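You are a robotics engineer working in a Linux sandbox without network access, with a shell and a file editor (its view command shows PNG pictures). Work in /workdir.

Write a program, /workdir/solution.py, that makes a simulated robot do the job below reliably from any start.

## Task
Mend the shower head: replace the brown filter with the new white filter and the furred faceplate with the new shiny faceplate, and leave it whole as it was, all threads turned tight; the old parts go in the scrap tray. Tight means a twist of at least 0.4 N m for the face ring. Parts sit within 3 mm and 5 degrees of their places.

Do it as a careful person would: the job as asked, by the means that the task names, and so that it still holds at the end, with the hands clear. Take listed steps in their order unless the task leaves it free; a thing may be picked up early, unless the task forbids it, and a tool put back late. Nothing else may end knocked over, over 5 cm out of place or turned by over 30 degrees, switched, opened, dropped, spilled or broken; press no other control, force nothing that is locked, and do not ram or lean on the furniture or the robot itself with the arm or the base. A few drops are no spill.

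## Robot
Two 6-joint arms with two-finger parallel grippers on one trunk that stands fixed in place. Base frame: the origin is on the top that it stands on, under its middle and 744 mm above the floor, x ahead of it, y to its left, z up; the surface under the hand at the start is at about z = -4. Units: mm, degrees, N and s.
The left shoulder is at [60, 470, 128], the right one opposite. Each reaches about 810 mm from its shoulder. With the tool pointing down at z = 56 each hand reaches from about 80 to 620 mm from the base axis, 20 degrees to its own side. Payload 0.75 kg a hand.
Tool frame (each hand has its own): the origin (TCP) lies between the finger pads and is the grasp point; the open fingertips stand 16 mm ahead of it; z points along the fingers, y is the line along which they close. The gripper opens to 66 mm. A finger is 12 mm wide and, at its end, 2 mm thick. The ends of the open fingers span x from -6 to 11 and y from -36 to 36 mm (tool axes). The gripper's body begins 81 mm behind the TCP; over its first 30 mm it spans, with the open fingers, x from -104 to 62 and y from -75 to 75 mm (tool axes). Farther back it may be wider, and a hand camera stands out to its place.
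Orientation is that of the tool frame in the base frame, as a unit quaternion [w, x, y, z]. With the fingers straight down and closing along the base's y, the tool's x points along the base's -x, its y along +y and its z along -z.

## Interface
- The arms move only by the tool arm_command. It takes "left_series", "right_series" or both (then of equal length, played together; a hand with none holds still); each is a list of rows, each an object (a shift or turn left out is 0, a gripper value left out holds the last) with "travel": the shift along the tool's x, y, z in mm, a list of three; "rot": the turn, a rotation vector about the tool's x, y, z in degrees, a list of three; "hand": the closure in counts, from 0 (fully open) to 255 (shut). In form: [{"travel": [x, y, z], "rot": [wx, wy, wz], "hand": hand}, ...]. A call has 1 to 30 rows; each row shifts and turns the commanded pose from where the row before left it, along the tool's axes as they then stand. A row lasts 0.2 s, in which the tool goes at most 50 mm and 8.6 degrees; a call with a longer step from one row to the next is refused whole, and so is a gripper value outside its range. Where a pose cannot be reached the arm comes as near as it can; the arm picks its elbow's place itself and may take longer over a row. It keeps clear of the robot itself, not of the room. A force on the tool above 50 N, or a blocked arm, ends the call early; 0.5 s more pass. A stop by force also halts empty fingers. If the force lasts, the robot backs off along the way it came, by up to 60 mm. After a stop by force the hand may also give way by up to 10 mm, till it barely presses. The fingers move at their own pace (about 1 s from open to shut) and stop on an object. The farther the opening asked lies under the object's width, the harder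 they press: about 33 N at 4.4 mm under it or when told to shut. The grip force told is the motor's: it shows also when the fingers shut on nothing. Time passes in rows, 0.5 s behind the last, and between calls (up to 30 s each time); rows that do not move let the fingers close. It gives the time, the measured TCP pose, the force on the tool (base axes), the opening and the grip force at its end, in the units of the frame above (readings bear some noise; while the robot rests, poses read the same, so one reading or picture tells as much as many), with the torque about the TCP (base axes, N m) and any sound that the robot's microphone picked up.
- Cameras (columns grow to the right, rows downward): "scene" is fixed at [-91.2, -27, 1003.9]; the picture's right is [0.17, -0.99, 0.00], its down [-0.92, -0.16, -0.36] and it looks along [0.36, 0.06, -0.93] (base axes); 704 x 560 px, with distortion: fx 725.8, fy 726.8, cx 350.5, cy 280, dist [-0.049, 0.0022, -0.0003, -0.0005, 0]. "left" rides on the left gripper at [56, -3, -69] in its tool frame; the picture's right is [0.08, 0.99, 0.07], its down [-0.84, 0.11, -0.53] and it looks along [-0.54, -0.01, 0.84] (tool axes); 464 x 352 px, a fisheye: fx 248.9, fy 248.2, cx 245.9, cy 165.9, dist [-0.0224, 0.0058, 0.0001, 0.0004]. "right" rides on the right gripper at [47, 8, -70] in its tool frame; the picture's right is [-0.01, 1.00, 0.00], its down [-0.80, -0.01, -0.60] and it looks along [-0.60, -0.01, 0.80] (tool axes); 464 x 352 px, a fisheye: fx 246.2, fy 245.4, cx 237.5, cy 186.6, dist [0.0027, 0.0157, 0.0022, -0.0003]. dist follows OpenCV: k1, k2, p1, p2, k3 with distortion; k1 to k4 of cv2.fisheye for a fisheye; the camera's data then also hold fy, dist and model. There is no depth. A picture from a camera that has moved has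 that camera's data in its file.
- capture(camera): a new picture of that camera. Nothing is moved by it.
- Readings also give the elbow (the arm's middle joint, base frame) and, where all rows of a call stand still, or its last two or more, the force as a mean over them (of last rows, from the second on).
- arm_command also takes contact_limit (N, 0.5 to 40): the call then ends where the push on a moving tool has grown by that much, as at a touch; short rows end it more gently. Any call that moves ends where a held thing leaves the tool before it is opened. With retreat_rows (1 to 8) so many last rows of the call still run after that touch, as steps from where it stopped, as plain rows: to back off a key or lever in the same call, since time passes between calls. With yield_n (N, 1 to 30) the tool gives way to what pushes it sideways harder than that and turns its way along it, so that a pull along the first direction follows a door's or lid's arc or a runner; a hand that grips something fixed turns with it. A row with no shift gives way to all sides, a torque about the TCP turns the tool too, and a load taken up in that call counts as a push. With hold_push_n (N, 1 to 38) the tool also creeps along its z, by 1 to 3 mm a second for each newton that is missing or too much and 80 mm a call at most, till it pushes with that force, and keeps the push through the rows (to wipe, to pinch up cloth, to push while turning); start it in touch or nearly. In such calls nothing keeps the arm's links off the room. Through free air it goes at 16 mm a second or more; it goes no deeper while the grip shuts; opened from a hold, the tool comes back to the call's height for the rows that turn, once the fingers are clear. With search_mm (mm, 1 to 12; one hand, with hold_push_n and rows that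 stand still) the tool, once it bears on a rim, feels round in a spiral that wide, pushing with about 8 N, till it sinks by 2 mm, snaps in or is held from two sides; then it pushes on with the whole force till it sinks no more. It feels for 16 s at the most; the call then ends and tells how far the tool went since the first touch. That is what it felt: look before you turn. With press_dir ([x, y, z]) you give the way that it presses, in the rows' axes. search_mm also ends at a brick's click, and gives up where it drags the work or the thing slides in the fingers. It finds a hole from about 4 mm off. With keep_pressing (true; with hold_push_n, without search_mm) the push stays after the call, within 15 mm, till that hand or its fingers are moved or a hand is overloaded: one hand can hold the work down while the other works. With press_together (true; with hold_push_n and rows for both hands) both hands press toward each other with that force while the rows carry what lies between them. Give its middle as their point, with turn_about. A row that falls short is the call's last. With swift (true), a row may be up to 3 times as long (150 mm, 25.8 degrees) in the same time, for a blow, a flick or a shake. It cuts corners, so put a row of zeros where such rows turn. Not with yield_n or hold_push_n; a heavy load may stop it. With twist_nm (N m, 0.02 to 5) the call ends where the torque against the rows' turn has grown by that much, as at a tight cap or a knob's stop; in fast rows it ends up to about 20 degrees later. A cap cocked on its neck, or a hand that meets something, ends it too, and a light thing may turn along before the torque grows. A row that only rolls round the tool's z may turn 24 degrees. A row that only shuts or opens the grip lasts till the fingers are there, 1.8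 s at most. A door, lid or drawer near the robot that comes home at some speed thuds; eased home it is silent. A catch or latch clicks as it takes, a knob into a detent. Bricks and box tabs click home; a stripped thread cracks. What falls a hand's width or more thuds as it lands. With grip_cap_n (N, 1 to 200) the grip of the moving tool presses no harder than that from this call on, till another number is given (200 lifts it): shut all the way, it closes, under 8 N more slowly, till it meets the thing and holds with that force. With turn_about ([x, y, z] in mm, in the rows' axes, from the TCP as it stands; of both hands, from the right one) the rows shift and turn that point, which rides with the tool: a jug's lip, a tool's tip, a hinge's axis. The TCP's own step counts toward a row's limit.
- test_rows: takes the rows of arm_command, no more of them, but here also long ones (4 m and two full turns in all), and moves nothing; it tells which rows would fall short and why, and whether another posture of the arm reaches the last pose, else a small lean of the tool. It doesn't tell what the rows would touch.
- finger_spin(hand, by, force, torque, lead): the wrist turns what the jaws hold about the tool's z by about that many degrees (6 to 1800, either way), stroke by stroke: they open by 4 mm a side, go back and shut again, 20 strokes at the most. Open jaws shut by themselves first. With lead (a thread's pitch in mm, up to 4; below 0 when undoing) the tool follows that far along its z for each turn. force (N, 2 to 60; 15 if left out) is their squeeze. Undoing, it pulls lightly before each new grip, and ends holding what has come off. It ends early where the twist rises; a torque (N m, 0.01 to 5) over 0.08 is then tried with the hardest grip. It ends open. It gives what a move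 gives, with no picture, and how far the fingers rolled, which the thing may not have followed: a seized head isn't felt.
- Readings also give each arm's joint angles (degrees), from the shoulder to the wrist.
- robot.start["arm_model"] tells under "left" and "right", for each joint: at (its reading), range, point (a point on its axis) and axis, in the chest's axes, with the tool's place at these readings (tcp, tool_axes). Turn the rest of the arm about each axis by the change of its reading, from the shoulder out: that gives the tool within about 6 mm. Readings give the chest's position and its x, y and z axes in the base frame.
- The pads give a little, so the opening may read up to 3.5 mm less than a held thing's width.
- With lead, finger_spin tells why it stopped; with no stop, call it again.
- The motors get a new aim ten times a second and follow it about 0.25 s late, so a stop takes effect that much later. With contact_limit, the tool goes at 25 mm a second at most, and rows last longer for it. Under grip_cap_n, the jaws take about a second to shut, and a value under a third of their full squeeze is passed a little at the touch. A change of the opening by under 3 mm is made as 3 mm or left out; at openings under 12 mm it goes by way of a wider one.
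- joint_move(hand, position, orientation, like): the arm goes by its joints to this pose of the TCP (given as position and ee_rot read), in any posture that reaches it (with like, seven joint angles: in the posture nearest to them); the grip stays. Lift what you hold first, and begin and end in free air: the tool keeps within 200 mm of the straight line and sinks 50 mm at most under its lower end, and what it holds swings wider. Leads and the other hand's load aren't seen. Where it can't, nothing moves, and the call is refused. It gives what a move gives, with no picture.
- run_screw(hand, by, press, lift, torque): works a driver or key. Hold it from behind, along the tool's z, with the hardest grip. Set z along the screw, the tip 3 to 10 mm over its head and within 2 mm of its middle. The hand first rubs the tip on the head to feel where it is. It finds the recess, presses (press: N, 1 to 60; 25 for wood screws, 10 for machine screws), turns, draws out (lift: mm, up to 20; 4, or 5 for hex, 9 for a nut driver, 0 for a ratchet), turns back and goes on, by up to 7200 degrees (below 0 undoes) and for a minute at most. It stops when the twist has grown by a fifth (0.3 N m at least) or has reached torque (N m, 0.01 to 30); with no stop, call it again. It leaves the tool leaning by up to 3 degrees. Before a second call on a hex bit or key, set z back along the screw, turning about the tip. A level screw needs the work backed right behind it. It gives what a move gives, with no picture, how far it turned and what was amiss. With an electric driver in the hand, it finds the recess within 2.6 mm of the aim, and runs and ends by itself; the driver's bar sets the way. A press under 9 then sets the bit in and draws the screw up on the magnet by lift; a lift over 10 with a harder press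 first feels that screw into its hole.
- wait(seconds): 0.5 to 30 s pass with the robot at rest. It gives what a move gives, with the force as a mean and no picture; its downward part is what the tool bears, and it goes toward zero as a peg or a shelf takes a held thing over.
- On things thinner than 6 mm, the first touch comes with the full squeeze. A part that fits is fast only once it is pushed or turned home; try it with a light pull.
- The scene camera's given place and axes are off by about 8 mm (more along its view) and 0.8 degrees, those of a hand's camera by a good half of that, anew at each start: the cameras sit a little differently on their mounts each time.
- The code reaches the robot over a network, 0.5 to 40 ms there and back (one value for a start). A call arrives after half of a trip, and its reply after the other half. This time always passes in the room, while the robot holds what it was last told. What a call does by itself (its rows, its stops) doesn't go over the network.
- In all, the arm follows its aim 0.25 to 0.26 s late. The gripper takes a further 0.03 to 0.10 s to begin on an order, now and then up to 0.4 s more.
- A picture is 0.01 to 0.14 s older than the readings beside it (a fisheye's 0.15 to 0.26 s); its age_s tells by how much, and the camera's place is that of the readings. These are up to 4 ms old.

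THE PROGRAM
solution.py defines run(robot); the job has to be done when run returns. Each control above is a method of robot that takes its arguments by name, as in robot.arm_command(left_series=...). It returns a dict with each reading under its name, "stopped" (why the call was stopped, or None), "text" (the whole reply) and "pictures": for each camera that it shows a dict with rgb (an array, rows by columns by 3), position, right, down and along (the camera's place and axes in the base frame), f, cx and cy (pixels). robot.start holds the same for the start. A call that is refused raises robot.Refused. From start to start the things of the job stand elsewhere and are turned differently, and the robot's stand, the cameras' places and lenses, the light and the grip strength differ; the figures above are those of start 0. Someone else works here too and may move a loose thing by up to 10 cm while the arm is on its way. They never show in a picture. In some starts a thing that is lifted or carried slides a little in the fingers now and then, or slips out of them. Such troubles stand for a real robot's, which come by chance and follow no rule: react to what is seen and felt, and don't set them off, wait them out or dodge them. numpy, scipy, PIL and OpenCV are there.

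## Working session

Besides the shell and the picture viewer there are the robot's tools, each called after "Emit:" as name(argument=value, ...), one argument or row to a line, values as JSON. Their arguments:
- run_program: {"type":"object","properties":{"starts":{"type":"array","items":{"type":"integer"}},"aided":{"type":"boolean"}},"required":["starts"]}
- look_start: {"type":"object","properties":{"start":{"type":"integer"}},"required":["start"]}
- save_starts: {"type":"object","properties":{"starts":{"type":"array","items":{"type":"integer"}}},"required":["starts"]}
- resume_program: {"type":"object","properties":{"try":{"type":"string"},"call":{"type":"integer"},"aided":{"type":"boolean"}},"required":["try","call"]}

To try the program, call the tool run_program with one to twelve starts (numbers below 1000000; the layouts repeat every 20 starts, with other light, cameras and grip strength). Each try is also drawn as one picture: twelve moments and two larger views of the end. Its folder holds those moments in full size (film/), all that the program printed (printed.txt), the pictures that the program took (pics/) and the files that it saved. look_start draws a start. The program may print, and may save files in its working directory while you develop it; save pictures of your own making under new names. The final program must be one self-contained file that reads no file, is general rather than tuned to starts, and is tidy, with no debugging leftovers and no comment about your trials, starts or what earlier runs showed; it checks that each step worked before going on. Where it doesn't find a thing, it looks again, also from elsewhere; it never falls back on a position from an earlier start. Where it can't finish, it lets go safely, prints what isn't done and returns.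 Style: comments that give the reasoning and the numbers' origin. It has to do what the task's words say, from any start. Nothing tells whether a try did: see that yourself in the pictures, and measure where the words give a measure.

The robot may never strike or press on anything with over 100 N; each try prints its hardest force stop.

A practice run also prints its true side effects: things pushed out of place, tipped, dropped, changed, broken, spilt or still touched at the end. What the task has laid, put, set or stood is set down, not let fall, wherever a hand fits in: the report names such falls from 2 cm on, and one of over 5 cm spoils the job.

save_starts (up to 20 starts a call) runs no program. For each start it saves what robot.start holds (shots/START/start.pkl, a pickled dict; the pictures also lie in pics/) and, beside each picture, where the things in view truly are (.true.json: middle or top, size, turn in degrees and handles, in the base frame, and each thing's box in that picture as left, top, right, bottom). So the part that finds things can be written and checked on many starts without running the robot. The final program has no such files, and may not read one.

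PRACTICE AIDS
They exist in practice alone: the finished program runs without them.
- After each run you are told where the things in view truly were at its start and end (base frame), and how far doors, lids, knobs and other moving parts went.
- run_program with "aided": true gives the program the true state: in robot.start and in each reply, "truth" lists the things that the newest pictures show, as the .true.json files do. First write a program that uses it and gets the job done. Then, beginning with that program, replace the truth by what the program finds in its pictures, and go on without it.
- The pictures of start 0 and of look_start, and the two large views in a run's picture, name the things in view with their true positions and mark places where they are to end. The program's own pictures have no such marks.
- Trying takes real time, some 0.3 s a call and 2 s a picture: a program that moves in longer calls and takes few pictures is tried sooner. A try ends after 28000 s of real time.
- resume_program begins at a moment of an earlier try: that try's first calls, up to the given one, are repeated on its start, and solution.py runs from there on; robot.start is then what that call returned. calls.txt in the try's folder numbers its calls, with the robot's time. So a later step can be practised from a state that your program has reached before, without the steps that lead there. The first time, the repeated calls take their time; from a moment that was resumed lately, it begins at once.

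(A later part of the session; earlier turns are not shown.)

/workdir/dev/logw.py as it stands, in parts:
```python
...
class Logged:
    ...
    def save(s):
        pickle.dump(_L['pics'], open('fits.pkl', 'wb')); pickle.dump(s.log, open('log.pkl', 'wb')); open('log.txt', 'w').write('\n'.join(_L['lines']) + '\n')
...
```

```bash
cd /workdir && cat dev/mont.py; cd runs/072_start507/pics; python3 -c "
from PIL import Image, ImageDraw
names='270_scene 273_right 277_right 279_right 293_right 295_scene 297_right 303_right 310_right 316_right 323_right 330_right'.split()
W=Image.new('RGB',(464*4,370*3))
for i,n in enumerate(names):
    im=Image.open(n+'.png').convert('RGB'); im.thumbnail((464,370)); ImageDraw.Draw(im).text((4,4),n,fill='yellow'); W.paste(im,(464*(i%4),370*(i//4)))
W.save('/workdir/v/m.png')
"
```

```text
import sys,cv2,numpy as np,os
def mont(files,out,cols=4,f=1.0,size=(464,352)):
    ims=[]
    for p in files:
        im=cv2.imread(p) if isinstance(p,str) else p
        im=cv2.resize(im,(int(size[0]*f),int(size[1]*f)),interpolation=cv2.INTER_CUBIC if f>1 else cv2.INTER_AREA)
        if isinstance(p,str): cv2.putText(im,os.path.basename(p)[:-4],(4,14),0,.5,(0,255,255),1)
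        ims.append(im)
    while len(ims)%cols: ims.append(np.zeros_like(ims[0]))
    cv2.imwrite(out,np.vstack([np.hstack(ims[i:i+cols]) for i in range(0,len(ims),cols)]))
if __name__=='__main__':
    mont(sys.argv[3:],'/workdir/v/a.png',int(sys.argv[1]),float(sys.argv[2]))
```

View /workdir/v/m.png

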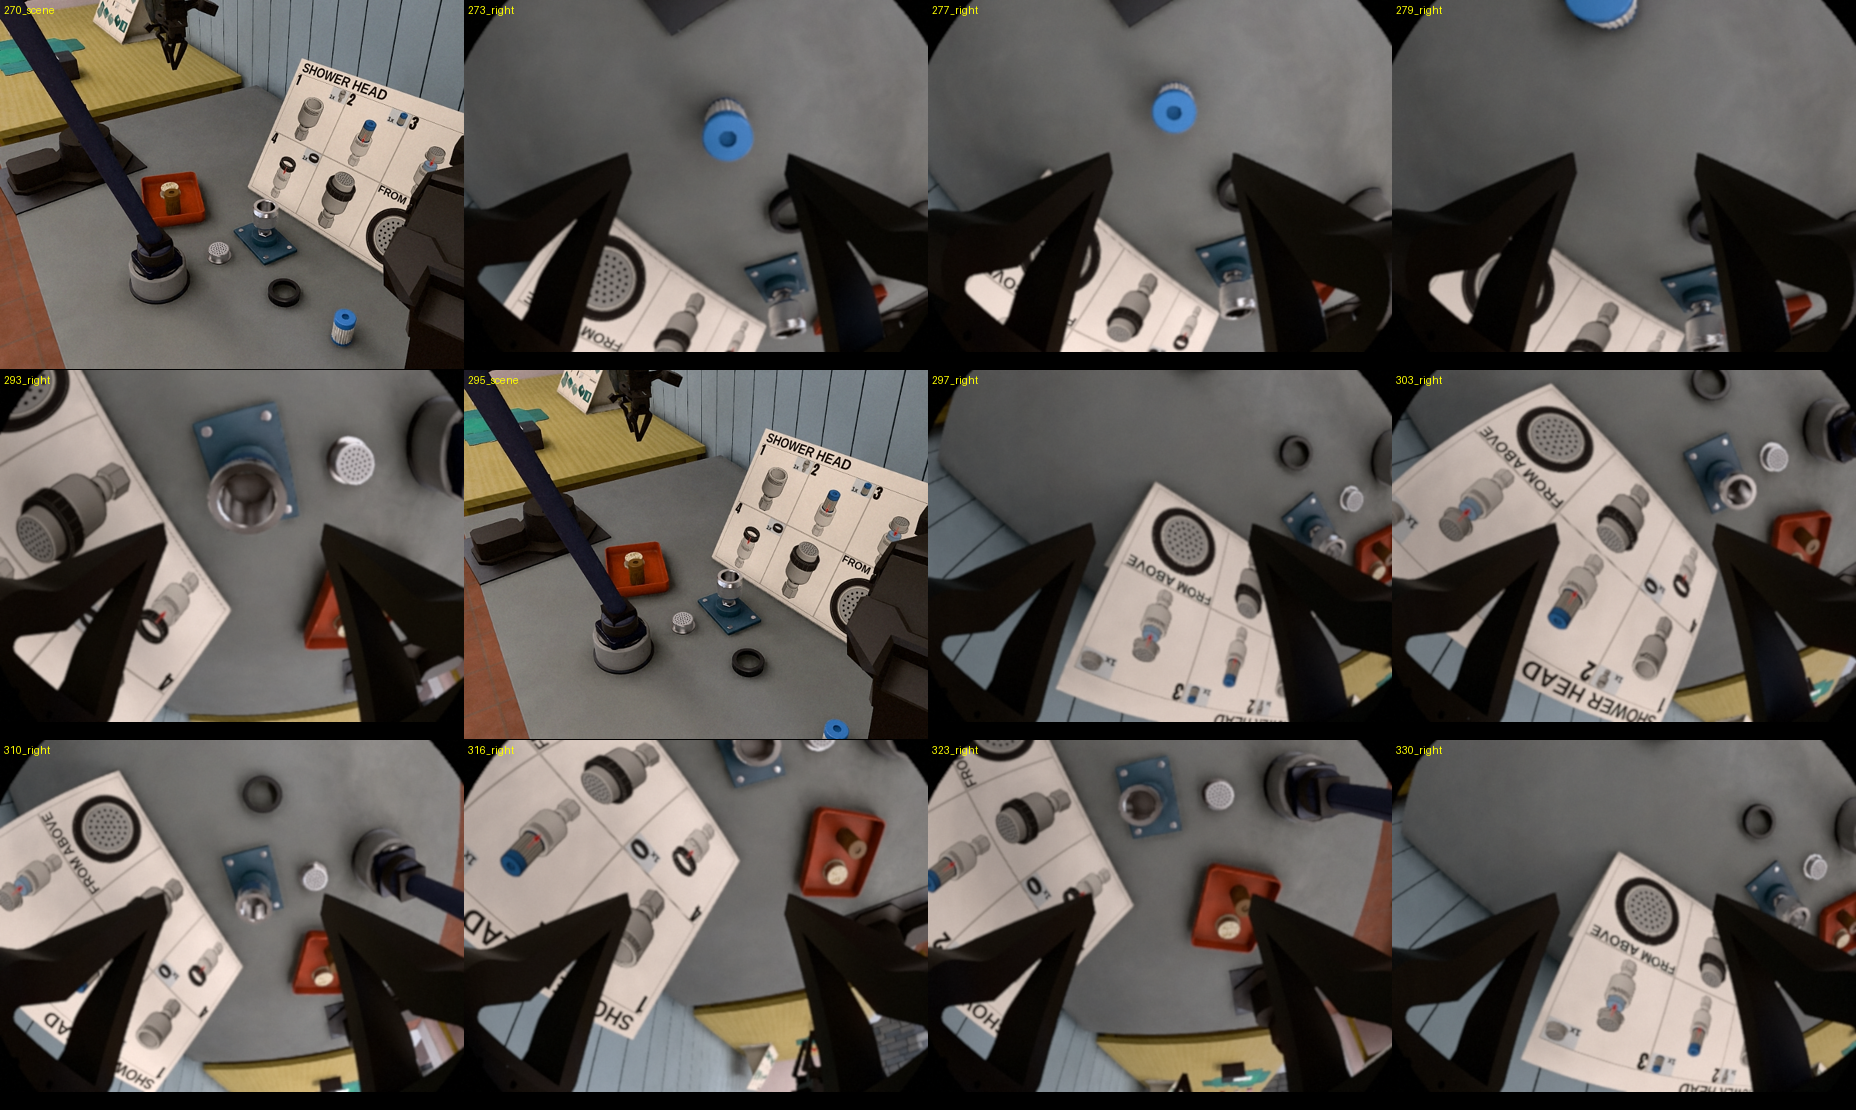

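```bash
cd /workdir && cat src/p0.py src/p3.py && sed -n 1,140p src/p2.py | head -5 && grep -n "" src/p1.py | sed -n 1,5p
```

```text
"""Mend the shower head: new filter, new faceplate, face ring tight, old parts in the scrap tray.

The head stands face up in the socket of a stand that is screwed to the top. The socket keeps it from turning, but not
from lifting. The filter is a friction fit in the body, the faceplate lies loose over the filter's end, and the face
ring screws down on the faceplate's flange.

The parts fit within about a millimetre, while the arms' readings are off by several. So everything is steered by the
hand cameras: models of the parts are fitted to the edges in their pictures, and the stand serves as the target by
which both arms are calibrated.

Units are mm, degrees, N and N m. A pose is a 4 x 4 matrix, in the base frame unless its name says otherwise.
"""
from contextlib import suppress
from itertools import product
from typing import NamedTuple

import cv2
import numpy as np
from scipy import ndimage
from scipy.optimize import least_squares
from scipy.spatial import cKDTree
from scipy.spatial.transform import Rotation

inv = np.linalg.inv
norm = np.linalg.norm
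UP = np.array([0.0, 0.0, 1.0])
FINGERS_DOWN = np.diag([-1.0, 1.0, -1.0])


# ======== Geometry


def rot(vector):
    """Rotation matrix of a rotation vector in degrees."""
    return cv2.Rodrigues(np.radians(np.asarray(vector, float)))[0]


def rotvec(matrix):
    """Rotation vector, in degrees, of a rotation matrix."""
    return np.degrees(Rotation.from_matrix(matrix).as_rotvec())


def frame(axes=np.eye(3), origin=(0, 0, 0)):
    pose = np.eye(4)
    pose[:3, :3], pose[:3, 3] = axes, origin
    return pose


def shift(vector):
    return frame(origin=vector)


def nudge(six):
    """Pose of a shift and a rotation vector."""
    return frame(rot(six[3:6]), six[:3])


def apply(pose, points):
    return np.asarray(points, float) @ pose[:3, :3].T + pose[:3, 3]


def apart(goal, pose):
    """Shift and turn, in base axes, that lead from pose to goal."""
    return np.r_[goal[:3, 3] - pose[:3, 3], rotvec(goal[:3, :3] @ pose[:3, :3].T)]


def unit(vector):
    return vector / (norm(vector, axis=-1, keepdims=True) + 1e-12)


def bearing(vector):
    """Direction of a vector as seen from above."""
    return np.degrees(np.arctan2(vector[1], vector[0]))


def tilt(pose):
    """Angle between a pose's z and the vertical."""
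    return np.degrees(np.arccos(np.clip(pose[2, 2], -1, 1)))


def eased(count):
    """Shares of a way in so many steps, slow at both ends."""
    return (1 - np.cos(np.pi * np.arange(1, count + 1) / count)) / 2


# ======== The room that things take up, as clouds of points


def box_cloud(low, high):
    """Points on the faces of a box, at most 12 mm apart."""
    ticks = [np.linspace(a, b, int((b - a) / 12) + 2) for a, b in zip(low, high)]
    grid = np.stack(np.meshgrid(*ticks), -1).reshape(-1, 3)
    return grid[((grid == low) | (grid == high)).any(1)]


def drum_cloud(radius, low, high):
    """Points on the wall and the top of a cylinder, about 10 mm apart."""
    heights = np.linspace(low, high, int((high - low) / 10) + 2)
    return np.vstack([circle(radius, z, int(radius * 0.7))[0] for z in heights] + [circle(radius / 2, high, 6)[0]])


# The gripper's body in the tool's frame: its given extent, divided up as it shows in the pictures.
HAND_BODY = np.vstack([box_cloud((-35, -77, -98), (30, 77, -70)),  # rail
                       box_cloud((35, -20, -92), (62, 20, -68)),  # camera
                       box_cloud((-113, -26, -135), (0, 26, -95)),  # bracket
                       drum_cloud(35, -230, -98)])  # wrist


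def hand_cloud(opening):
    """The gripper with its two wedge-shaped fingers."""
    tip, root = np.array([[-2.5, 0, 16], [7.3, 2, 16]]), np.array([[-27, 4, -50], [27, 29, -50]])
    finger = np.vstack([box_cloud(*(tip + share * (root - tip))) for share in np.linspace(0, 1.15, 9)])
    finger = np.unique(finger, axis=0) + [0, opening / 2, 0]
    return np.vstack([HAND_BODY, finger, finger * [1, -1, 1]])


# What stands on the top of the robot itself: the camera's mast at the origin, and a foot under each shoulder. The
# sizes take in the distance that the robot keeps from itself, as test_rows tells it.
MAST = np.vstack([drum_cloud(55, -10, 45), drum_cloud(40, 45, 100),
                  apply(frame(rot([0, -16, 0]), UP * 90), drum_cloud(22, 0, 400))])
ARM_FEET = np.vstack([cloud + [60, side * 470, 0] for side in (-1, 1)
                      for cloud in (box_cloud((-102, -102, 0), (102, 102, 10)), drum_cloud(87, 10, 150))])


class Part:
    """A round part. Heights are counted from its underside, at size 1.

    diameter, tips: where the fingers take it when it stands upright, and the height of their ends
    seat: height of its underside over the top when it is in its place on the head
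    overlap: how far it has to rise from there to be free
    waist: the height at which it is taken when it lies on its side or upside down
    mark: the height at which most of its tone is
    cant: slope of its axis when it lies on its side
    """

    def __init__(self, name, shape, tone, diameter, tips, seat=0.0, overlap=0.0, waist=0.0, mark=0.0, cant=0.0):
        self.name, self.shape, self.tone = name, shape, tone
        self.diameter, self.tips, self.seat, self.overlap, self.waist = diameter, tips, seat, overlap, waist
        self.mark, self.cant = mark, cant
        drums = [piece for piece in shape.pieces if isinstance(piece, Drum)]
        self.radius = max(drum.radius for drum in drums)
        self.long = shape.height > 2 * self.radius
        self.cloud = np.vstack([drum_cloud(drum.radius, drum.low, drum.high) + [*drum.centre, 0] for drum in drums])
        self.pose = None  # None while it is held, or has to be looked for
        self.in_hand = None  # its pose in the frame of the tool that holds it
        self.missed_at = np.full(3, np.inf)  # where a hand that reached for it last failed to see it

    def matches(self, seen):
        """Whether a fit is good enough to be this part, for the way in which it lies."""
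        return seen.count > 12 and seen.share > (self.shape.enough, 0.55, 0.42)[quarters(seen.pose)]


def quarters(pose):
    """0 for a part that stands upright, 1 on its side, 2 upside down."""
    return round(tilt(pose) / 90)


def aslant(pose):
    """Whether a part's axis is clearly off the vertical."""
    return 9 < tilt(pose) < 171


# ======== Pictures


1:
2:
3:# ======== The arms
4:
5:
```

```bash
cd /workdir && sed -n 85,242p solution.py; sed -n 495,892p solution.py
```

```text
# ======== Pictures


def camera_pose(data):
    axes = np.transpose([data["right"], data["down"], data["along"]])
    return frame(Rotation.from_matrix(axes).as_matrix(), data["position"])


def sample(image, pixels, how=cv2.INTER_CUBIC):
    pixels = np.asarray(pixels, np.float32)
    return cv2.remap(image, pixels[..., 0], pixels[..., 1], how, borderMode=cv2.BORDER_REPLICATE)


def ramp(value, zero, one):
    """A soft threshold that is 0 at zero and 1 at one."""
    return np.clip((value - zero) / (one - zero), 0, 1)


# One finger in the tool's frame, with y counted from its pad, as measured in the hand cameras' pictures: the three
# sharp edges round its tip, and a polygon that covers all that the camera sees of it.
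FINGER_EDGES = np.array([[[12.85, 13.9, -12], [7.3, 1.68, 16]],
                         [[7.3, 0.09, 16], [-2.55, 0.03, 16]],
                         [[-2.55, 0.03, 16], [-15.43, 3.6, -20]]])
FINGER_SHADOW = np.array([[22, 75, -40], [17, 25, -27], [14.5, 17.5, -20], [7.3, 1.7, 16], [7.3, 0, 16], [-2.6, 0, 16],
                          [-37, 9.5, -80], [-37, 75, -80]])


class Picture:
    """A picture with its camera's pose and lens, and a map from 0 to 1 for each colour that matters (tones)."""

    def __init__(self, data):
        self.pose = camera_pose(data)
        self.focal = np.array([data["f"], data.get("fy", data["f"])])
        self.centre = np.array([data["cx"], data["cy"]])
        self.dist = np.r_[data.get("dist", []), np.zeros(5)]
        self.fisheye = data.get("model") == "fisheye"
        rgb = np.asarray(data["rgb"], np.float32)
        # Pixels that tell nothing about the things: the border, and later the fingers.
        self.blind = np.ones(rgb.shape[:2], np.uint8)
        self.blind[3:-3, 3:-3] = 0
        # The top is grey and fills most of the view (of a hand camera, the upper half). Dividing by its colour takes
        # out brightness and colour cast, so the levels below are relative to the top, which is 1.
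        some = rgb[:len(rgb) // 2 if self.fisheye else None].reshape(-1, 3)[::7]
        greyish = some[(some.min(1) > 50) & (some.max(1) < 225) & (np.ptp(some, axis=1) < 0.25 * some.max(1))]
        self.colour = rgb / (np.median(greyish, axis=0) if len(greyish) > 100 else np.float32(128))
        red, green, blue = np.moveaxis(self.colour, 2, 0)
        self.light = self.colour.mean(2)
        bluish = (blue - red) / (blue + red + 0.2)
        reddish = (red - green) / (red + green + 0.2)
        # From 0 for red to 1 for yellow. A sheen makes a colour paler, but leaves this as it is.
        hue = (green - blue) / (np.abs(red - blue) + 0.02)
        # Each ramp runs from the colour of what is around a thing to the thing's own.
        self.tones = {
            "navy": ramp(bluish, 0, 0.2),
            "steel": ramp(bluish, 0.2, 0),
            "black": ramp(self.colour.max(2), 0.8, 0.4),
            "dark": ramp(self.colour.max(2), 1.0, 0.1),
            "cream": (ramp(red, 0.5, 1.3) + ramp(bluish, 0, -0.06)) / 2 * ramp(reddish, 0.16, 0.08),
            "blue": ramp(bluish, 0.15, 0.4) * ramp(blue, 0.4, 1.0),
            "red": ramp(reddish, 0.2, 0.35),
            "brown": ramp(bluish, -0.1, -0.35) * ramp(hue, 0.24, 0.36),
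        }
        # Chrome has no colour of its own. It shows as colourless, not dark, and full of sharp changes of light.
        steep = ndimage.gaussian_gradient_magnitude(np.log(self.light + 0.2), 0.8)
        plain = ramp(np.abs(bluish), 0.2, 0.1) * ramp(np.abs(reddish), 0.2, 0.1)
        self.tones["speckled"] = ramp(ndimage.maximum_filter(steep, 3), 0.025, 0.06) * plain * ramp(
            ndimage.median_filter(self.light, 5), 0.35, 0.55)

    def pixels(self, points):
        """Pixels of points given in the camera's frame (OpenCV's two lens models)."""
        x, y, z = np.moveaxis(np.asarray(points, float), -1, 0)
        k = self.dist
        if self.fisheye:
            radius = np.hypot(x, y) + 1e-9
            angle = np.arctan2(radius, z)
            a2 = np.minimum(angle, 1.5) ** 2
            gain = angle * (1 + a2 * (k[0] + a2 * (k[1] + a2 * (k[2] + a2 * k[3])))) / radius
            u, v = x * gain, y * gain
        else:
            x, y = x / np.maximum(z, 1e-3), y / np.maximum(z, 1e-3)
            r2 = np.minimum(x * x + y * y, 2)
            gain = 1 + r2 * (k[0] + r2 * (k[1] + r2 * k[4]))
            u = x * gain + 2 * k[2] * x * y + k[3] * (r2 + 2 * x * x)
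            v = y * gain + k[2] * (r2 + 2 * y * y) + 2 * k[3] * x * y
        return np.stack([u, v], -1) * self.focal + self.centre

    def project(self, points):
        """Pixels of points given in the base frame."""
        return self.pixels(apply(inv(self.pose), points))

    def shows(self, pixels):
        last = np.array(self.blind.shape[::-1]) - 1
        column, row = np.moveaxis(np.clip(pixels, 0, last).round().astype(int), -1, 0)
        return self.blind[row, column] == 0

    def plan_view(self, image, z):
        """An image of this camera, redrawn on GRID as if all that it shows lay at the height z."""
        pixels = self.project(GRID + UP * z)
        return sample(image, pixels, cv2.INTER_LINEAR) * self.shows(pixels)

    def shadow(self, cloud):
        """Mask of what a cloud of points, some 10 mm apart, covers."""
        mask = np.zeros(self.blind.shape, np.uint8)
        points = apply(inv(self.pose), cloud)
        points = points[points[:, 2] > 20]
        for (column, row), distance in zip(self.pixels(points), norm(points, axis=1)):
            cv2.circle(mask, (int(column), int(row)), int(9 * self.focal[0] / distance) + 1, 1, -1)
        return mask

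    def mask_fingers(self, tool, width):
        """Mark the fingers as blind; tool is the tool's pose in the camera's frame."""
        for side in (-1, 1):
            corners = (FINGER_SHADOW + [0, width / 2, 0]) * [1, side, 1]
            border = np.vstack([np.linspace(a, b, 12) for a, b in zip(corners, np.roll(corners, -1, 0))])
            polygon = self.pixels(apply(tool, border)).round().astype(np.int32)
            cv2.fillPoly(self.blind, [polygon], 1)
            cv2.polylines(self.blind, [polygon], True, 1, 7)

    def dark_spots(self, near, within, radius):
        """Centres of the dark spots of about this radius that lie within so many pixels of near."""
        depth = ndimage.gaussian_laplace(self.light, max(radius, 0.8)) * max(radius, 0.8) ** 2
        deepest = (depth == ndimage.maximum_filter(depth, 3)) & (depth > 0.06) & (self.blind == 0)
        row, column = np.nonzero(deepest)
        spots = np.c_[column, row].astype(float)
        # A parabola through three neighbours gives the fraction of a pixel.
        for axis, (down, right) in enumerate(((0, 1), (1, 0))):
            before, at, after = (depth[row + i * down, column + i * right] for i in (-1, 0, 1))
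            spots[:, axis] += 0.5 * (before - after) / (before - 2 * at + after - 1e-9)
        return spots[norm(spots - near, axis=1) < within]

    def edges(self, pixels, normals, tones, reach):
        """Look along each outward normal for an edge within reach pixels. Gives the edges and which were found.

        Where the tone is known it has to fall off outward. That tells a thing's own edge from its shadow's.
        """
        offsets = np.arange(-reach - 2, reach + 2.1, 0.5)
        lines = pixels[:, None] + normals[:, None] * offsets[:, None]

        def slope(image, chosen, blur):
            return 2 * ndimage.gaussian_filter1d(sample(image, lines[chosen]), blur, axis=1, order=1, mode="nearest")

        score = norm(slope(self.colour, slice(None), 1.4), axis=2)
        for tone in set(tones) & set(self.tones):
            chosen = tones == tone
            score[chosen] = np.sqrt(score[chosen] * np.maximum(-slope(self.tones[tone], chosen, 3), 0))
        peak = (score == ndimage.maximum_filter1d(score, 3, axis=1)) & (np.abs(offsets) <= reach)
        rows = np.arange(len(pixels))
        # Of two edges of like strength, the nearer one wins.
        best = np.clip((score * peak * np.exp(-0.35 * (offsets / reach) ** 2)).argmax(1), 1, len(offsets) - 2)
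        before, at, after = (score[rows, best + i] for i in (-1, 0, 1))
        offset = offsets[best] + 0.5 * np.clip(0.5 * (before - after) / (before - 2 * at + after - 1e-9), -1, 1)
        return pixels + normals * offset[:, None], peak[rows, best] & (at > 0.03)


# ======== Models of the things, and how they are fitted to a picture


WORKTOP = ((np.abs(GRID[..., 0] - 230) < 260) & (np.abs(GRID[..., 1]) < np.where(GRID[..., 0] < 175, 362, 460))
           & (norm(GRID, axis=2) > 65))
# How much of a part's area has its tone: when it is in plain view, and at the least when it is half hidden.
PLAIN, FAINT = 0.4, 0.14


def disc_mean(view, outer, inner=-1):
    """Mean of a plan view over a disc or a ring about each cell."""
    distance = CELL * norm(np.mgrid[-24:25, -24:25], axis=0)
    kernel = ((distance <= outer) & (distance > inner)).astype(np.float32)
    mean = cv2.filter2D(view.astype(np.float32), -1, kernel / kernel.sum(), borderType=cv2.BORDER_CONSTANT)
    return np.maximum(mean, 0)


def peaks(score, least):
    """Up to four places with the best scores, a part's width apart."""
    found = []
    while score.max() > least and len(found) < 4:
        found.append(GRID[np.unravel_index(score.argmax(), score.shape)])
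        score = score * (norm(GRID - found[-1], axis=2) > 50)
    return found


def largest_patch(mask):
    labels, count = ndimage.label(ndimage.binary_opening(mask, iterations=2))
    return labels == 1 + np.bincount(labels.ravel(), minlength=2)[1:].argmax()


def spot_heads(picture, table):
    """Places with a cream face in a black ring over a navy plate, each at its own height."""
    cream, black, navy = (picture.plan_view(picture.tones[tone], table + z)
                          for tone, z in (("cream", 113), ("black", 98), ("navy", 8)))
    score = disc_mean(cream, 16) * disc_mean(black, 29, 22) * disc_mean(navy, 60, 30) * (norm(GRID, axis=2) > 90)
    return [spot + UP * table for spot in peaks(score, 0.04)]


def red_cells(picture, table):
    """The tray's footprint: red at the heights of both its floor and its rim, whatever the slant of the view."""
    return np.all([picture.plan_view(picture.tones["red"], table + z) > 0.5 for z in (6, 28)], axis=0)


def spot_tray(picture, table):
    """The tray's pose (x along its length) and its half length and width, or None."""
    cells = GRID[largest_patch(red_cells(picture, table))]
    if len(cells) < 1000:  # a third of the tray
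        return None
    centre, (length, width), yaw = cv2.minAreaRect(cells[:, :2].astype(np.float32))
    return frame(rot(UP * (yaw + 90 * (width > length))), [*centre, table]), np.sort([length, width])[::-1] / 2


def spot_leaflet(picture, table):
    """A cloud of points on the leaflet that stands behind the work, or None. It is known as printed white paper."""
    red, green, blue = (picture.plan_view(picture.colour[..., i], table) for i in range(3))
    printed = (disc_mean(picture.plan_view(picture.tones["speckled"], table), 55) > 0.13) & (GRID[..., 0] > 280)
    white = np.percentile((red * printed)[GRID[..., 0] > 350], 98)
    paper = printed & (np.minimum(red, 1.08 * green) > max(0.85 * white, 1.15)) & (blue < 1.03 * red)
    paper = ndimage.binary_closing(ndimage.binary_opening(paper), iterations=3)
    labels = ndimage.label(paper)[0]
    cells = GRID[paper & (np.bincount(labels.ravel())[labels] > 450)]
    if len(cells) < 1000:
        return None

    def at_front(yaw):
        depth = cells @ rot(UP * yaw)[:, 0]
        return (depth < depth.min() + 15).sum()

    # Only its near edge truly lies on the top. From there it leans back over its base by 0.72 mm for each mm of height.
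    axes = rot(UP * max(range(-40, 41), key=at_front))
    depth, across, _ = (cells @ axes).T
    foot = across[depth < depth.min() + 40]
    # It is about 400 mm wide. What is not seen of that may be at either end.
    margin = max(10, 400 - np.ptp(foot))
    return apply(frame(axes, UP * table), [[depth.min() + 0.72 * rise, y, z] for rise in range(0, 300, 10)
                                           for y in np.arange(foot.min() - margin, foot.max() + margin, 10)
                                           for z in (0, rise)])


# ======== The arms


class Trouble(Exception):
    """A step did not work."""


class Arm:
    """One arm, with a model of how its soft joints lag behind their command.

    There are three poses of the tool: `command` is what the robot was last told, `told` is what it reads, and `pose` is
    where the tool is taken to be, which is the reading with the joints' calibrated offsets (bias).
    """

    JOINTS = [0, 1, 3, 4, 5, 6]  # the third of the seven readings is no joint
    # For each joint, from the difference between commanded and read angles:
    STIFFNESS = np.array([0.75, 4.45, 3.75, 0.35, 1.3, 0.18])  # N m for a degree of lag
    FRICTION = np.array([0.29, 0.05, 0.48, 0.13, 0.1, 0.37])  # degrees of lag against the way it last moved
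    SAG = np.array([0, 0.23, -0.55, 0.03, 0, 0])  # degrees of steady lag
    DROOP = np.array([0, 0.158, 0, 0, 0.12, 0])  # lag under the arm's weight, for each mm that a degree lifts the tool

    def __init__(self, robot, side):
        self.robot, self.side = robot, side
        model = robot.start["arm_model"][side]
        chest = np.array(robot.start["chest position"])
        self.q_model = np.array(model["at"])[self.JOINTS]
        self.limits = np.array(model["range"])[self.JOINTS]
        self.points = np.array(model["point"])[self.JOINTS] + chest
        self.axes = unit(np.array(model["axis"])[self.JOINTS])
        tool_axes = Rotation.from_matrix(np.transpose(model["tool_axes"])).as_matrix()
        self.tool_model = frame(tool_axes, model["tcp"] + chest)
        self.shoulder = self.points[1]
        self.bias = np.zeros(6)
        self.load = None
        self.sag, self.friction = self.SAG.copy(), self.FRICTION.copy()
        self.read(robot.start)
        self.command = self.told
        # The camera's pose in the tool's frame: as calibrated, and as the robot tells it.
        self.mount = inv(self.told) @ camera_pose(robot.start["pictures"][side])
        self.told_mount = self.mount

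    def chain(self, q):
        """Tool pose and Jacobian (per degree) at the joint angles q."""
        link, axes, points = np.eye(4), [], []
        for axis, point, turn in zip(self.axes, self.points, q - self.q_model):
            axes.append(link[:3, :3] @ axis)
            points.append(apply(link, point))
            turned = rot(axis * turn)
            link = link @ frame(turned, point - turned @ point)
        pose = link @ self.tool_model
        return pose, np.hstack([np.radians(np.cross(axes, pose[:3, 3] - points)), axes]).T

    def forward(self, q):
        return self.chain(q)[0]

    def inverse(self, goal, seed):
        """Joint angles near seed that reach goal, or None."""
        q = np.array(seed, float)
        for _ in range(25):
            pose, jacobian = self.chain(q)
            miss = apart(goal, pose)
            if np.abs(miss).max() < 1e-3:
                return q
            step = np.linalg.lstsq(jacobian, miss, rcond=None)[0]
            q += step * min(1, 20 / np.abs(step).max())
        return None

    def solve(self, goal, bend=26):
        """Joint angles for goal with the elbow up and the wrist not flipped, or None.

        They stay 7 degrees off their limits, and the elbow stays bent: a stretched arm cannot make small corrections.
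        """
        out = goal[:3, 3] - 200 * goal[:3, 2] - self.shoulder
        q = np.array([bearing(out) * self.axes[0, 2], 20, 70, 0, 90, 0])
        q[5] = rotvec(self.forward(q)[:3, :3].T @ goal[:3, :3])[2] * (self.axes[5] @ self.tool_model[:3, 2])
        q = self.inverse(goal, q)
        if q is not None:
            if np.cos(np.radians(q[3])) < 0:
                q[3:] = q[3:] * [1, -1, 1] + [180, 0, 180]
            q = self.inverse(goal, (q + 180) % 360 - 180)
        if q is None or (q < self.limits[:, 0] + 7).any() or (q > self.limits[:, 1] - 7).any() or q[2] < bend:
            return None
        return q

    def stance(self, position, lean=0.0, turn=0.0):
        """Tool pose with the fingers down, leaning by lean along a heading that is turn off the arm's own."""
        heading = bearing(position - self.shoulder) + turn
        return frame(rot(UP * heading) @ rot([0, -lean, 0]) @ FINGERS_DOWN, position)

    def within_reach(self, pose):
        """Joint angles for a pose in free air, with the least lean that brings it within reach."""
        across = unit(np.cross(pose[:3, 3] - self.shoulder, UP))
        for lean in sorted(range(-45, 61, 3), key=abs):
            q = self.solve(frame(rot(across * lean) @ pose[:3, :3], pose[:3, 3]))
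            if q is not None:
                return q
        raise Trouble(f"the {self.side} arm cannot reach {pose[:3, 3].round()}")

    def read(self, reply):
        self.reply = reply
        w, x, y, z = reply[self.side + "_ee_rot"]
        self.told = frame(Rotation.from_quat([x, y, z, w]).as_matrix(), reply[self.side + "_position"])
        # The angles are rounded to 0.1 degrees, which is a millimetre at the tool. The pose gives them more finely.
        angles = np.array(reply[self.side + "_joint angles"])[self.JOINTS]
        solved = self.inverse(self.told, angles)
        self.motors = angles if solved is None else solved
        self.width = reply[self.side + "_grip_width"]
        self.force = np.array(reply.get(self.side + "_mean force", reply[self.side + "_wrist_force"]))
        self.twist = -np.dot(reply[self.side + "_torque"], self.told[:3, 2])

    @property
    def q(self):
        return self.motors + self.bias

    @property
    def pose(self):
        return self.forward(self.q)

    def lag(self):
        """How far each joint is behind its command."""
        aim = self.inverse(self.command, self.motors)
        return np.zeros(6) if aim is None else aim - self.motors

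    def lead(self, q, sense):
        """How far to command each joint beyond q so that it stops at q; sense is the way it moves."""
        droop = self.DROOP * self.chain(q)[1][2]
        return self.sag + droop + sense * np.maximum(self.friction + np.abs(droop) / 2, 0.05)

    def strain(self, q, force):
        """The lag of the joints with which the tool exerts this force."""
        return force @ np.degrees(self.chain(q)[1][:3]) / 1000 / self.STIFFNESS

    def regain_command(self):
        """Rows count from the commanded pose, which cannot be read. A move to where the tool is makes it known."""
        orientation, angles = self.reply[self.side + "_ee_rot"], self.reply[self.side + "_joint angles"]
        # Right next to the robot's body that is refused, but a little higher it goes.
        for rise in (0, 10, 30, 60):
            with suppress(self.robot.Refused):
                self.command = shift(UP * rise) @ self.told
                self.read(self.robot.joint_move(hand=self.side, position=self.command[:3, 3].tolist(),
                                                orientation=orientation, like=angles))
                return
        raise Trouble(f"the {self.side} arm is stuck")

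    def play(self, poses, opening=None, rest=2, **options):
        """Command these poses, then rest for some rows. Gives False if a torque stop ended the move."""
        rows = []
        for pose in poses:
            way = apart(pose, self.command)
            # A row may be 50 mm and 8.6 degrees long.
            for remaining in range(int(max(norm(way[:3]) / 45, norm(way[3:]) / 8.3)) + 1, 0, -1):
                step = inv(self.command) @ pose
                travel, turn = (step[:3, 3] / remaining).round(1), (rotvec(step[:3, :3]) / remaining).round(2)
                rows.append({"travel": travel.tolist(), "rot": turn.tolist()})
                self.command = self.command @ frame(rot(turn), travel)
        rows += [{"travel": [0, 0, 0]} for _ in range(rest)]
        if opening is not None:
            rows[0]["hand"] = int(np.clip(round(255 * (1 - opening / 66)), 0, 255))
        for chunk in np.array_split(rows, (len(rows) + 29) // 30):
            self.read(self.robot.arm_command(**{self.side + "_series": list(chunk)}, **options))
            stopped = self.reply["stopped"]
            if self.load and self.width < 8:
                raise Trouble(f"the {self.load.name} has left the fingers")
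            if stopped and "torque grew" in stopped:
                self.regain_command()
                return False
            if stopped or "out of reach" in self.reply["text"]:
                raise Trouble(stopped or f"the {self.side} arm fell short of its way")
        return True

    def follow(self, path, free=True, boost=0.0, newtons=0.0):
        """Move through a path of joint angles, leading each joint by its lag, and press down with newtons.

        In free air, what the move falls short by improves the model of the lag.
        """
        aim, sense, run, poses = self.q, np.zeros(6), np.zeros(6), []
        for q in path:
            move = np.where(np.abs(q - aim) > 0.03, q - aim, 0)
            run = np.where(move * sense < 0, 0, run) + np.abs(move)
            aim, sense = aim + move, np.where(move, np.sign(move), sense)
            ahead = self.lead(aim, sense) + sense * boost + self.strain(aim, UP * -newtons)
            poses.append(self.forward(aim - self.bias + ahead))
        self.play(poses)
        if free:
            short = np.clip(aim - self.q, -0.4, 0.4) * (run > 1)
            self.sag += 0.25 * short
            self.friction += 0.1 * short * sense

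    def swing(self, q_goal):
        """A long move by the joints. The shoulder lifts where the tool would dip on the way."""
        miss = apart(self.forward(q_goal), self.pose)
        count = int(max(norm(miss[:3]) / 22, norm(miss[3:]) / 5, np.abs(q_goal - self.q).max() / 5)) + 2
        path = self.q + np.outer(eased(count), q_goal - self.q)
        for q, share in zip(path, eased(count)):
            pose, jacobian = self.chain(q)
            sag = max(self.pose[2, 3] + share * miss[2] - pose[2, 3], 0)
            q[1] += sag / jacobian[2, 1]
            # With the wrist straight, two of its joints line up and the robot loses its way. So no row ends there.
            bend = q[4] - self.bias[4]
            q[4] += np.copysign(max(2.5 - abs(bend), 0), bend)
        self.follow(path)

    def trace(self, poses, **options):
        """Move the tool through these poses."""
        path = [self.q]
        for pose in poses:
            path.append(self.inverse(pose, path[-1]))
            if path[-1] is None:
                raise Trouble(f"the {self.side} arm cannot reach {pose[:3, 3].round()}")
        self.follow(path[1:], **options)

    def glide(self, goal, step=6, **options):
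        """Move the tool along a straight line, by step mm a row on average."""
        pose = self.pose
        miss = apart(goal, pose)
        shares = eased(int(max(norm(miss[:3]) / step, norm(miss[3:]) / 5)) + 2)
        self.trace([frame(rot(miss[3:] * share) @ pose[:3, :3], pose[:3, 3] + miss[:3] * share) for share in shares],
                   **options)

    def settle(self, goal, across=0.5, height=1.0):
        """Bring the tool within these distances of goal, or after many corrections within a few times as much.

        Each joint that moves sticks again a little off its aim, so as few are moved as will do. A joint that falls
        short gets more lead (boost) the next time it goes that way.
        """
        allowed, boosts = np.array([across, across, height, 1.0, 1.0, 3.0]), np.zeros((2, 6))

        def worst(miss):
            return max(norm(miss[:2]), np.abs(miss[2:]).max())

        for i in range(24):
            before = self.q
            pose, jacobian = self.chain(before)
            miss, jacobian = apart(goal, pose) / allowed, jacobian / allowed[:, None]
            if worst(miss) < max(1, i / 6):
                return
            for joints in ([0], [4], [1], [0, 4], [3, 4], [0, 1, 4], [0, 2, 4], [0, 1, 2, 4], list(range(6))):
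                step = np.zeros(6)
                step[joints] = np.linalg.lstsq(jacobian[:, joints], miss, rcond=None)[0]
                if worst(miss - jacobian @ step) < 0.75:
                    break
            way = (step > 0).astype(int), np.arange(6)
            self.follow([before + step], boost=boosts[way])
            short = (before + step - self.q) * np.sign(step)
            boosts[way] = np.clip(boosts[way] + np.clip(short / 2, -0.2, 0.1), -0.3, 0.8)
        raise Trouble(f"the {self.side} hand does not get to its place")

    def feel_down(self, goal, slack):
        """Lower the tool to goal; where it is held up by more than slack, circle ever wider till it sinks."""
        self.glide(goal, step=3, free=False)
        for radius in (1.5, 3):
            height = self.pose[2, 3] - goal[2, 3]
            if height > slack:
                self.trace([shift(point) @ goal for point in circle(radius, height - 4.5, 27)[0]], free=False)
                self.glide(goal, step=3, free=False)
        return self.pose[2, 3] - goal[2, 3] < slack

    def push_down(self, goal):
        """Push the tool straight down toward goal, harder whenever it stalls; tells how far above it stays."""
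        newtons, height = 0, self.pose[2, 3] - goal[2, 3]
        while height > 2 and newtons < 25:
            self.glide(shift(UP * max(height - 6, -2)) @ goal, step=3, free=False, newtons=newtons)
            before, height = height, self.pose[2, 3] - goal[2, 3]
            newtons += 3 * (height > before - 3)
        self.press(0)
        return height

    def correct(self, offset):
        """Change the joints' offsets so that the tool is taken to lie so much farther."""
        self.bias = self.bias + np.linalg.lstsq(self.chain(self.q)[1], np.r_[offset, 0, 0, 0], rcond=1e-3)[0]

    def press(self, newtons, aside=0.0):
        """Press down, and along the vector aside, where the tool is. With 0, the arm is relaxed."""
        strain = self.strain(self.q, aside - UP * newtons)
        before, after = self.lag(), self.lead(self.q, np.sign(strain) * [0, 1, 0, 0, 0, 0]) + strain
        count = int(2 * np.abs(after - before).max()) + 2
        self.play([self.forward(self.motors + before + share * (after - before)) for share in eased(count)])

    def roll(self, degrees, pace, lead=0.0, twist=None):
        """Turn about the tool's z, by pace degrees a row, along a thread of this lead.

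        Gives False if the torque against the turn grew by twist before the end.
        """
        count = int(abs(degrees) / pace) + 1
        step = np.array([0, 0, lead * degrees / 360, 0, 0, degrees]) / count
        options = {"twist_nm": twist} if twist else {}
        for rows in np.array_split(range(count), (count + 27) // 28):
            if not self.play([self.command @ nudge(step * (i + 1)) for i in range(len(rows))], **options):
                return False
            if twist:
                # Each call counts the growth anew, so take off what has built up beyond the wrist's own friction,
                # which is 0.2 N m at most.
                options["twist_nm"] = float(twist - max(np.sign(degrees) * self.twist - 0.2, 0))
                if options["twist_nm"] < 0.15:
                    return False
        return True

    def grip(self, opening, **options):
        """Set the opening, and give the fingers their time: they move by about 12 mm a row."""
        if abs(opening - self.width) > 1:
            self.play([], opening=opening, rest=int(abs(opening - self.width) / 12) + 4, **options)

    def shut(self):
        """Meet the thing gently, so that it can centre itself between the pads, and then squeeze fully."""
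        self.grip(0, grip_cap_n=10)
        self.grip(0, grip_cap_n=200)

    def look(self):
        """A picture from this hand's camera, with the camera's calibrated pose."""
        picture = Picture(self.robot.capture(camera=self.side)["pictures"][self.side])
        motors = self.inverse(picture.pose @ inv(self.told_mount), self.motors)
        if motors is not None:
            self.motors = motors
        picture.pose = self.pose @ self.mount
        picture.mask_fingers(inv(self.mount), self.width)
        return picture


# ======== The room that things take up, as clouds of points
```

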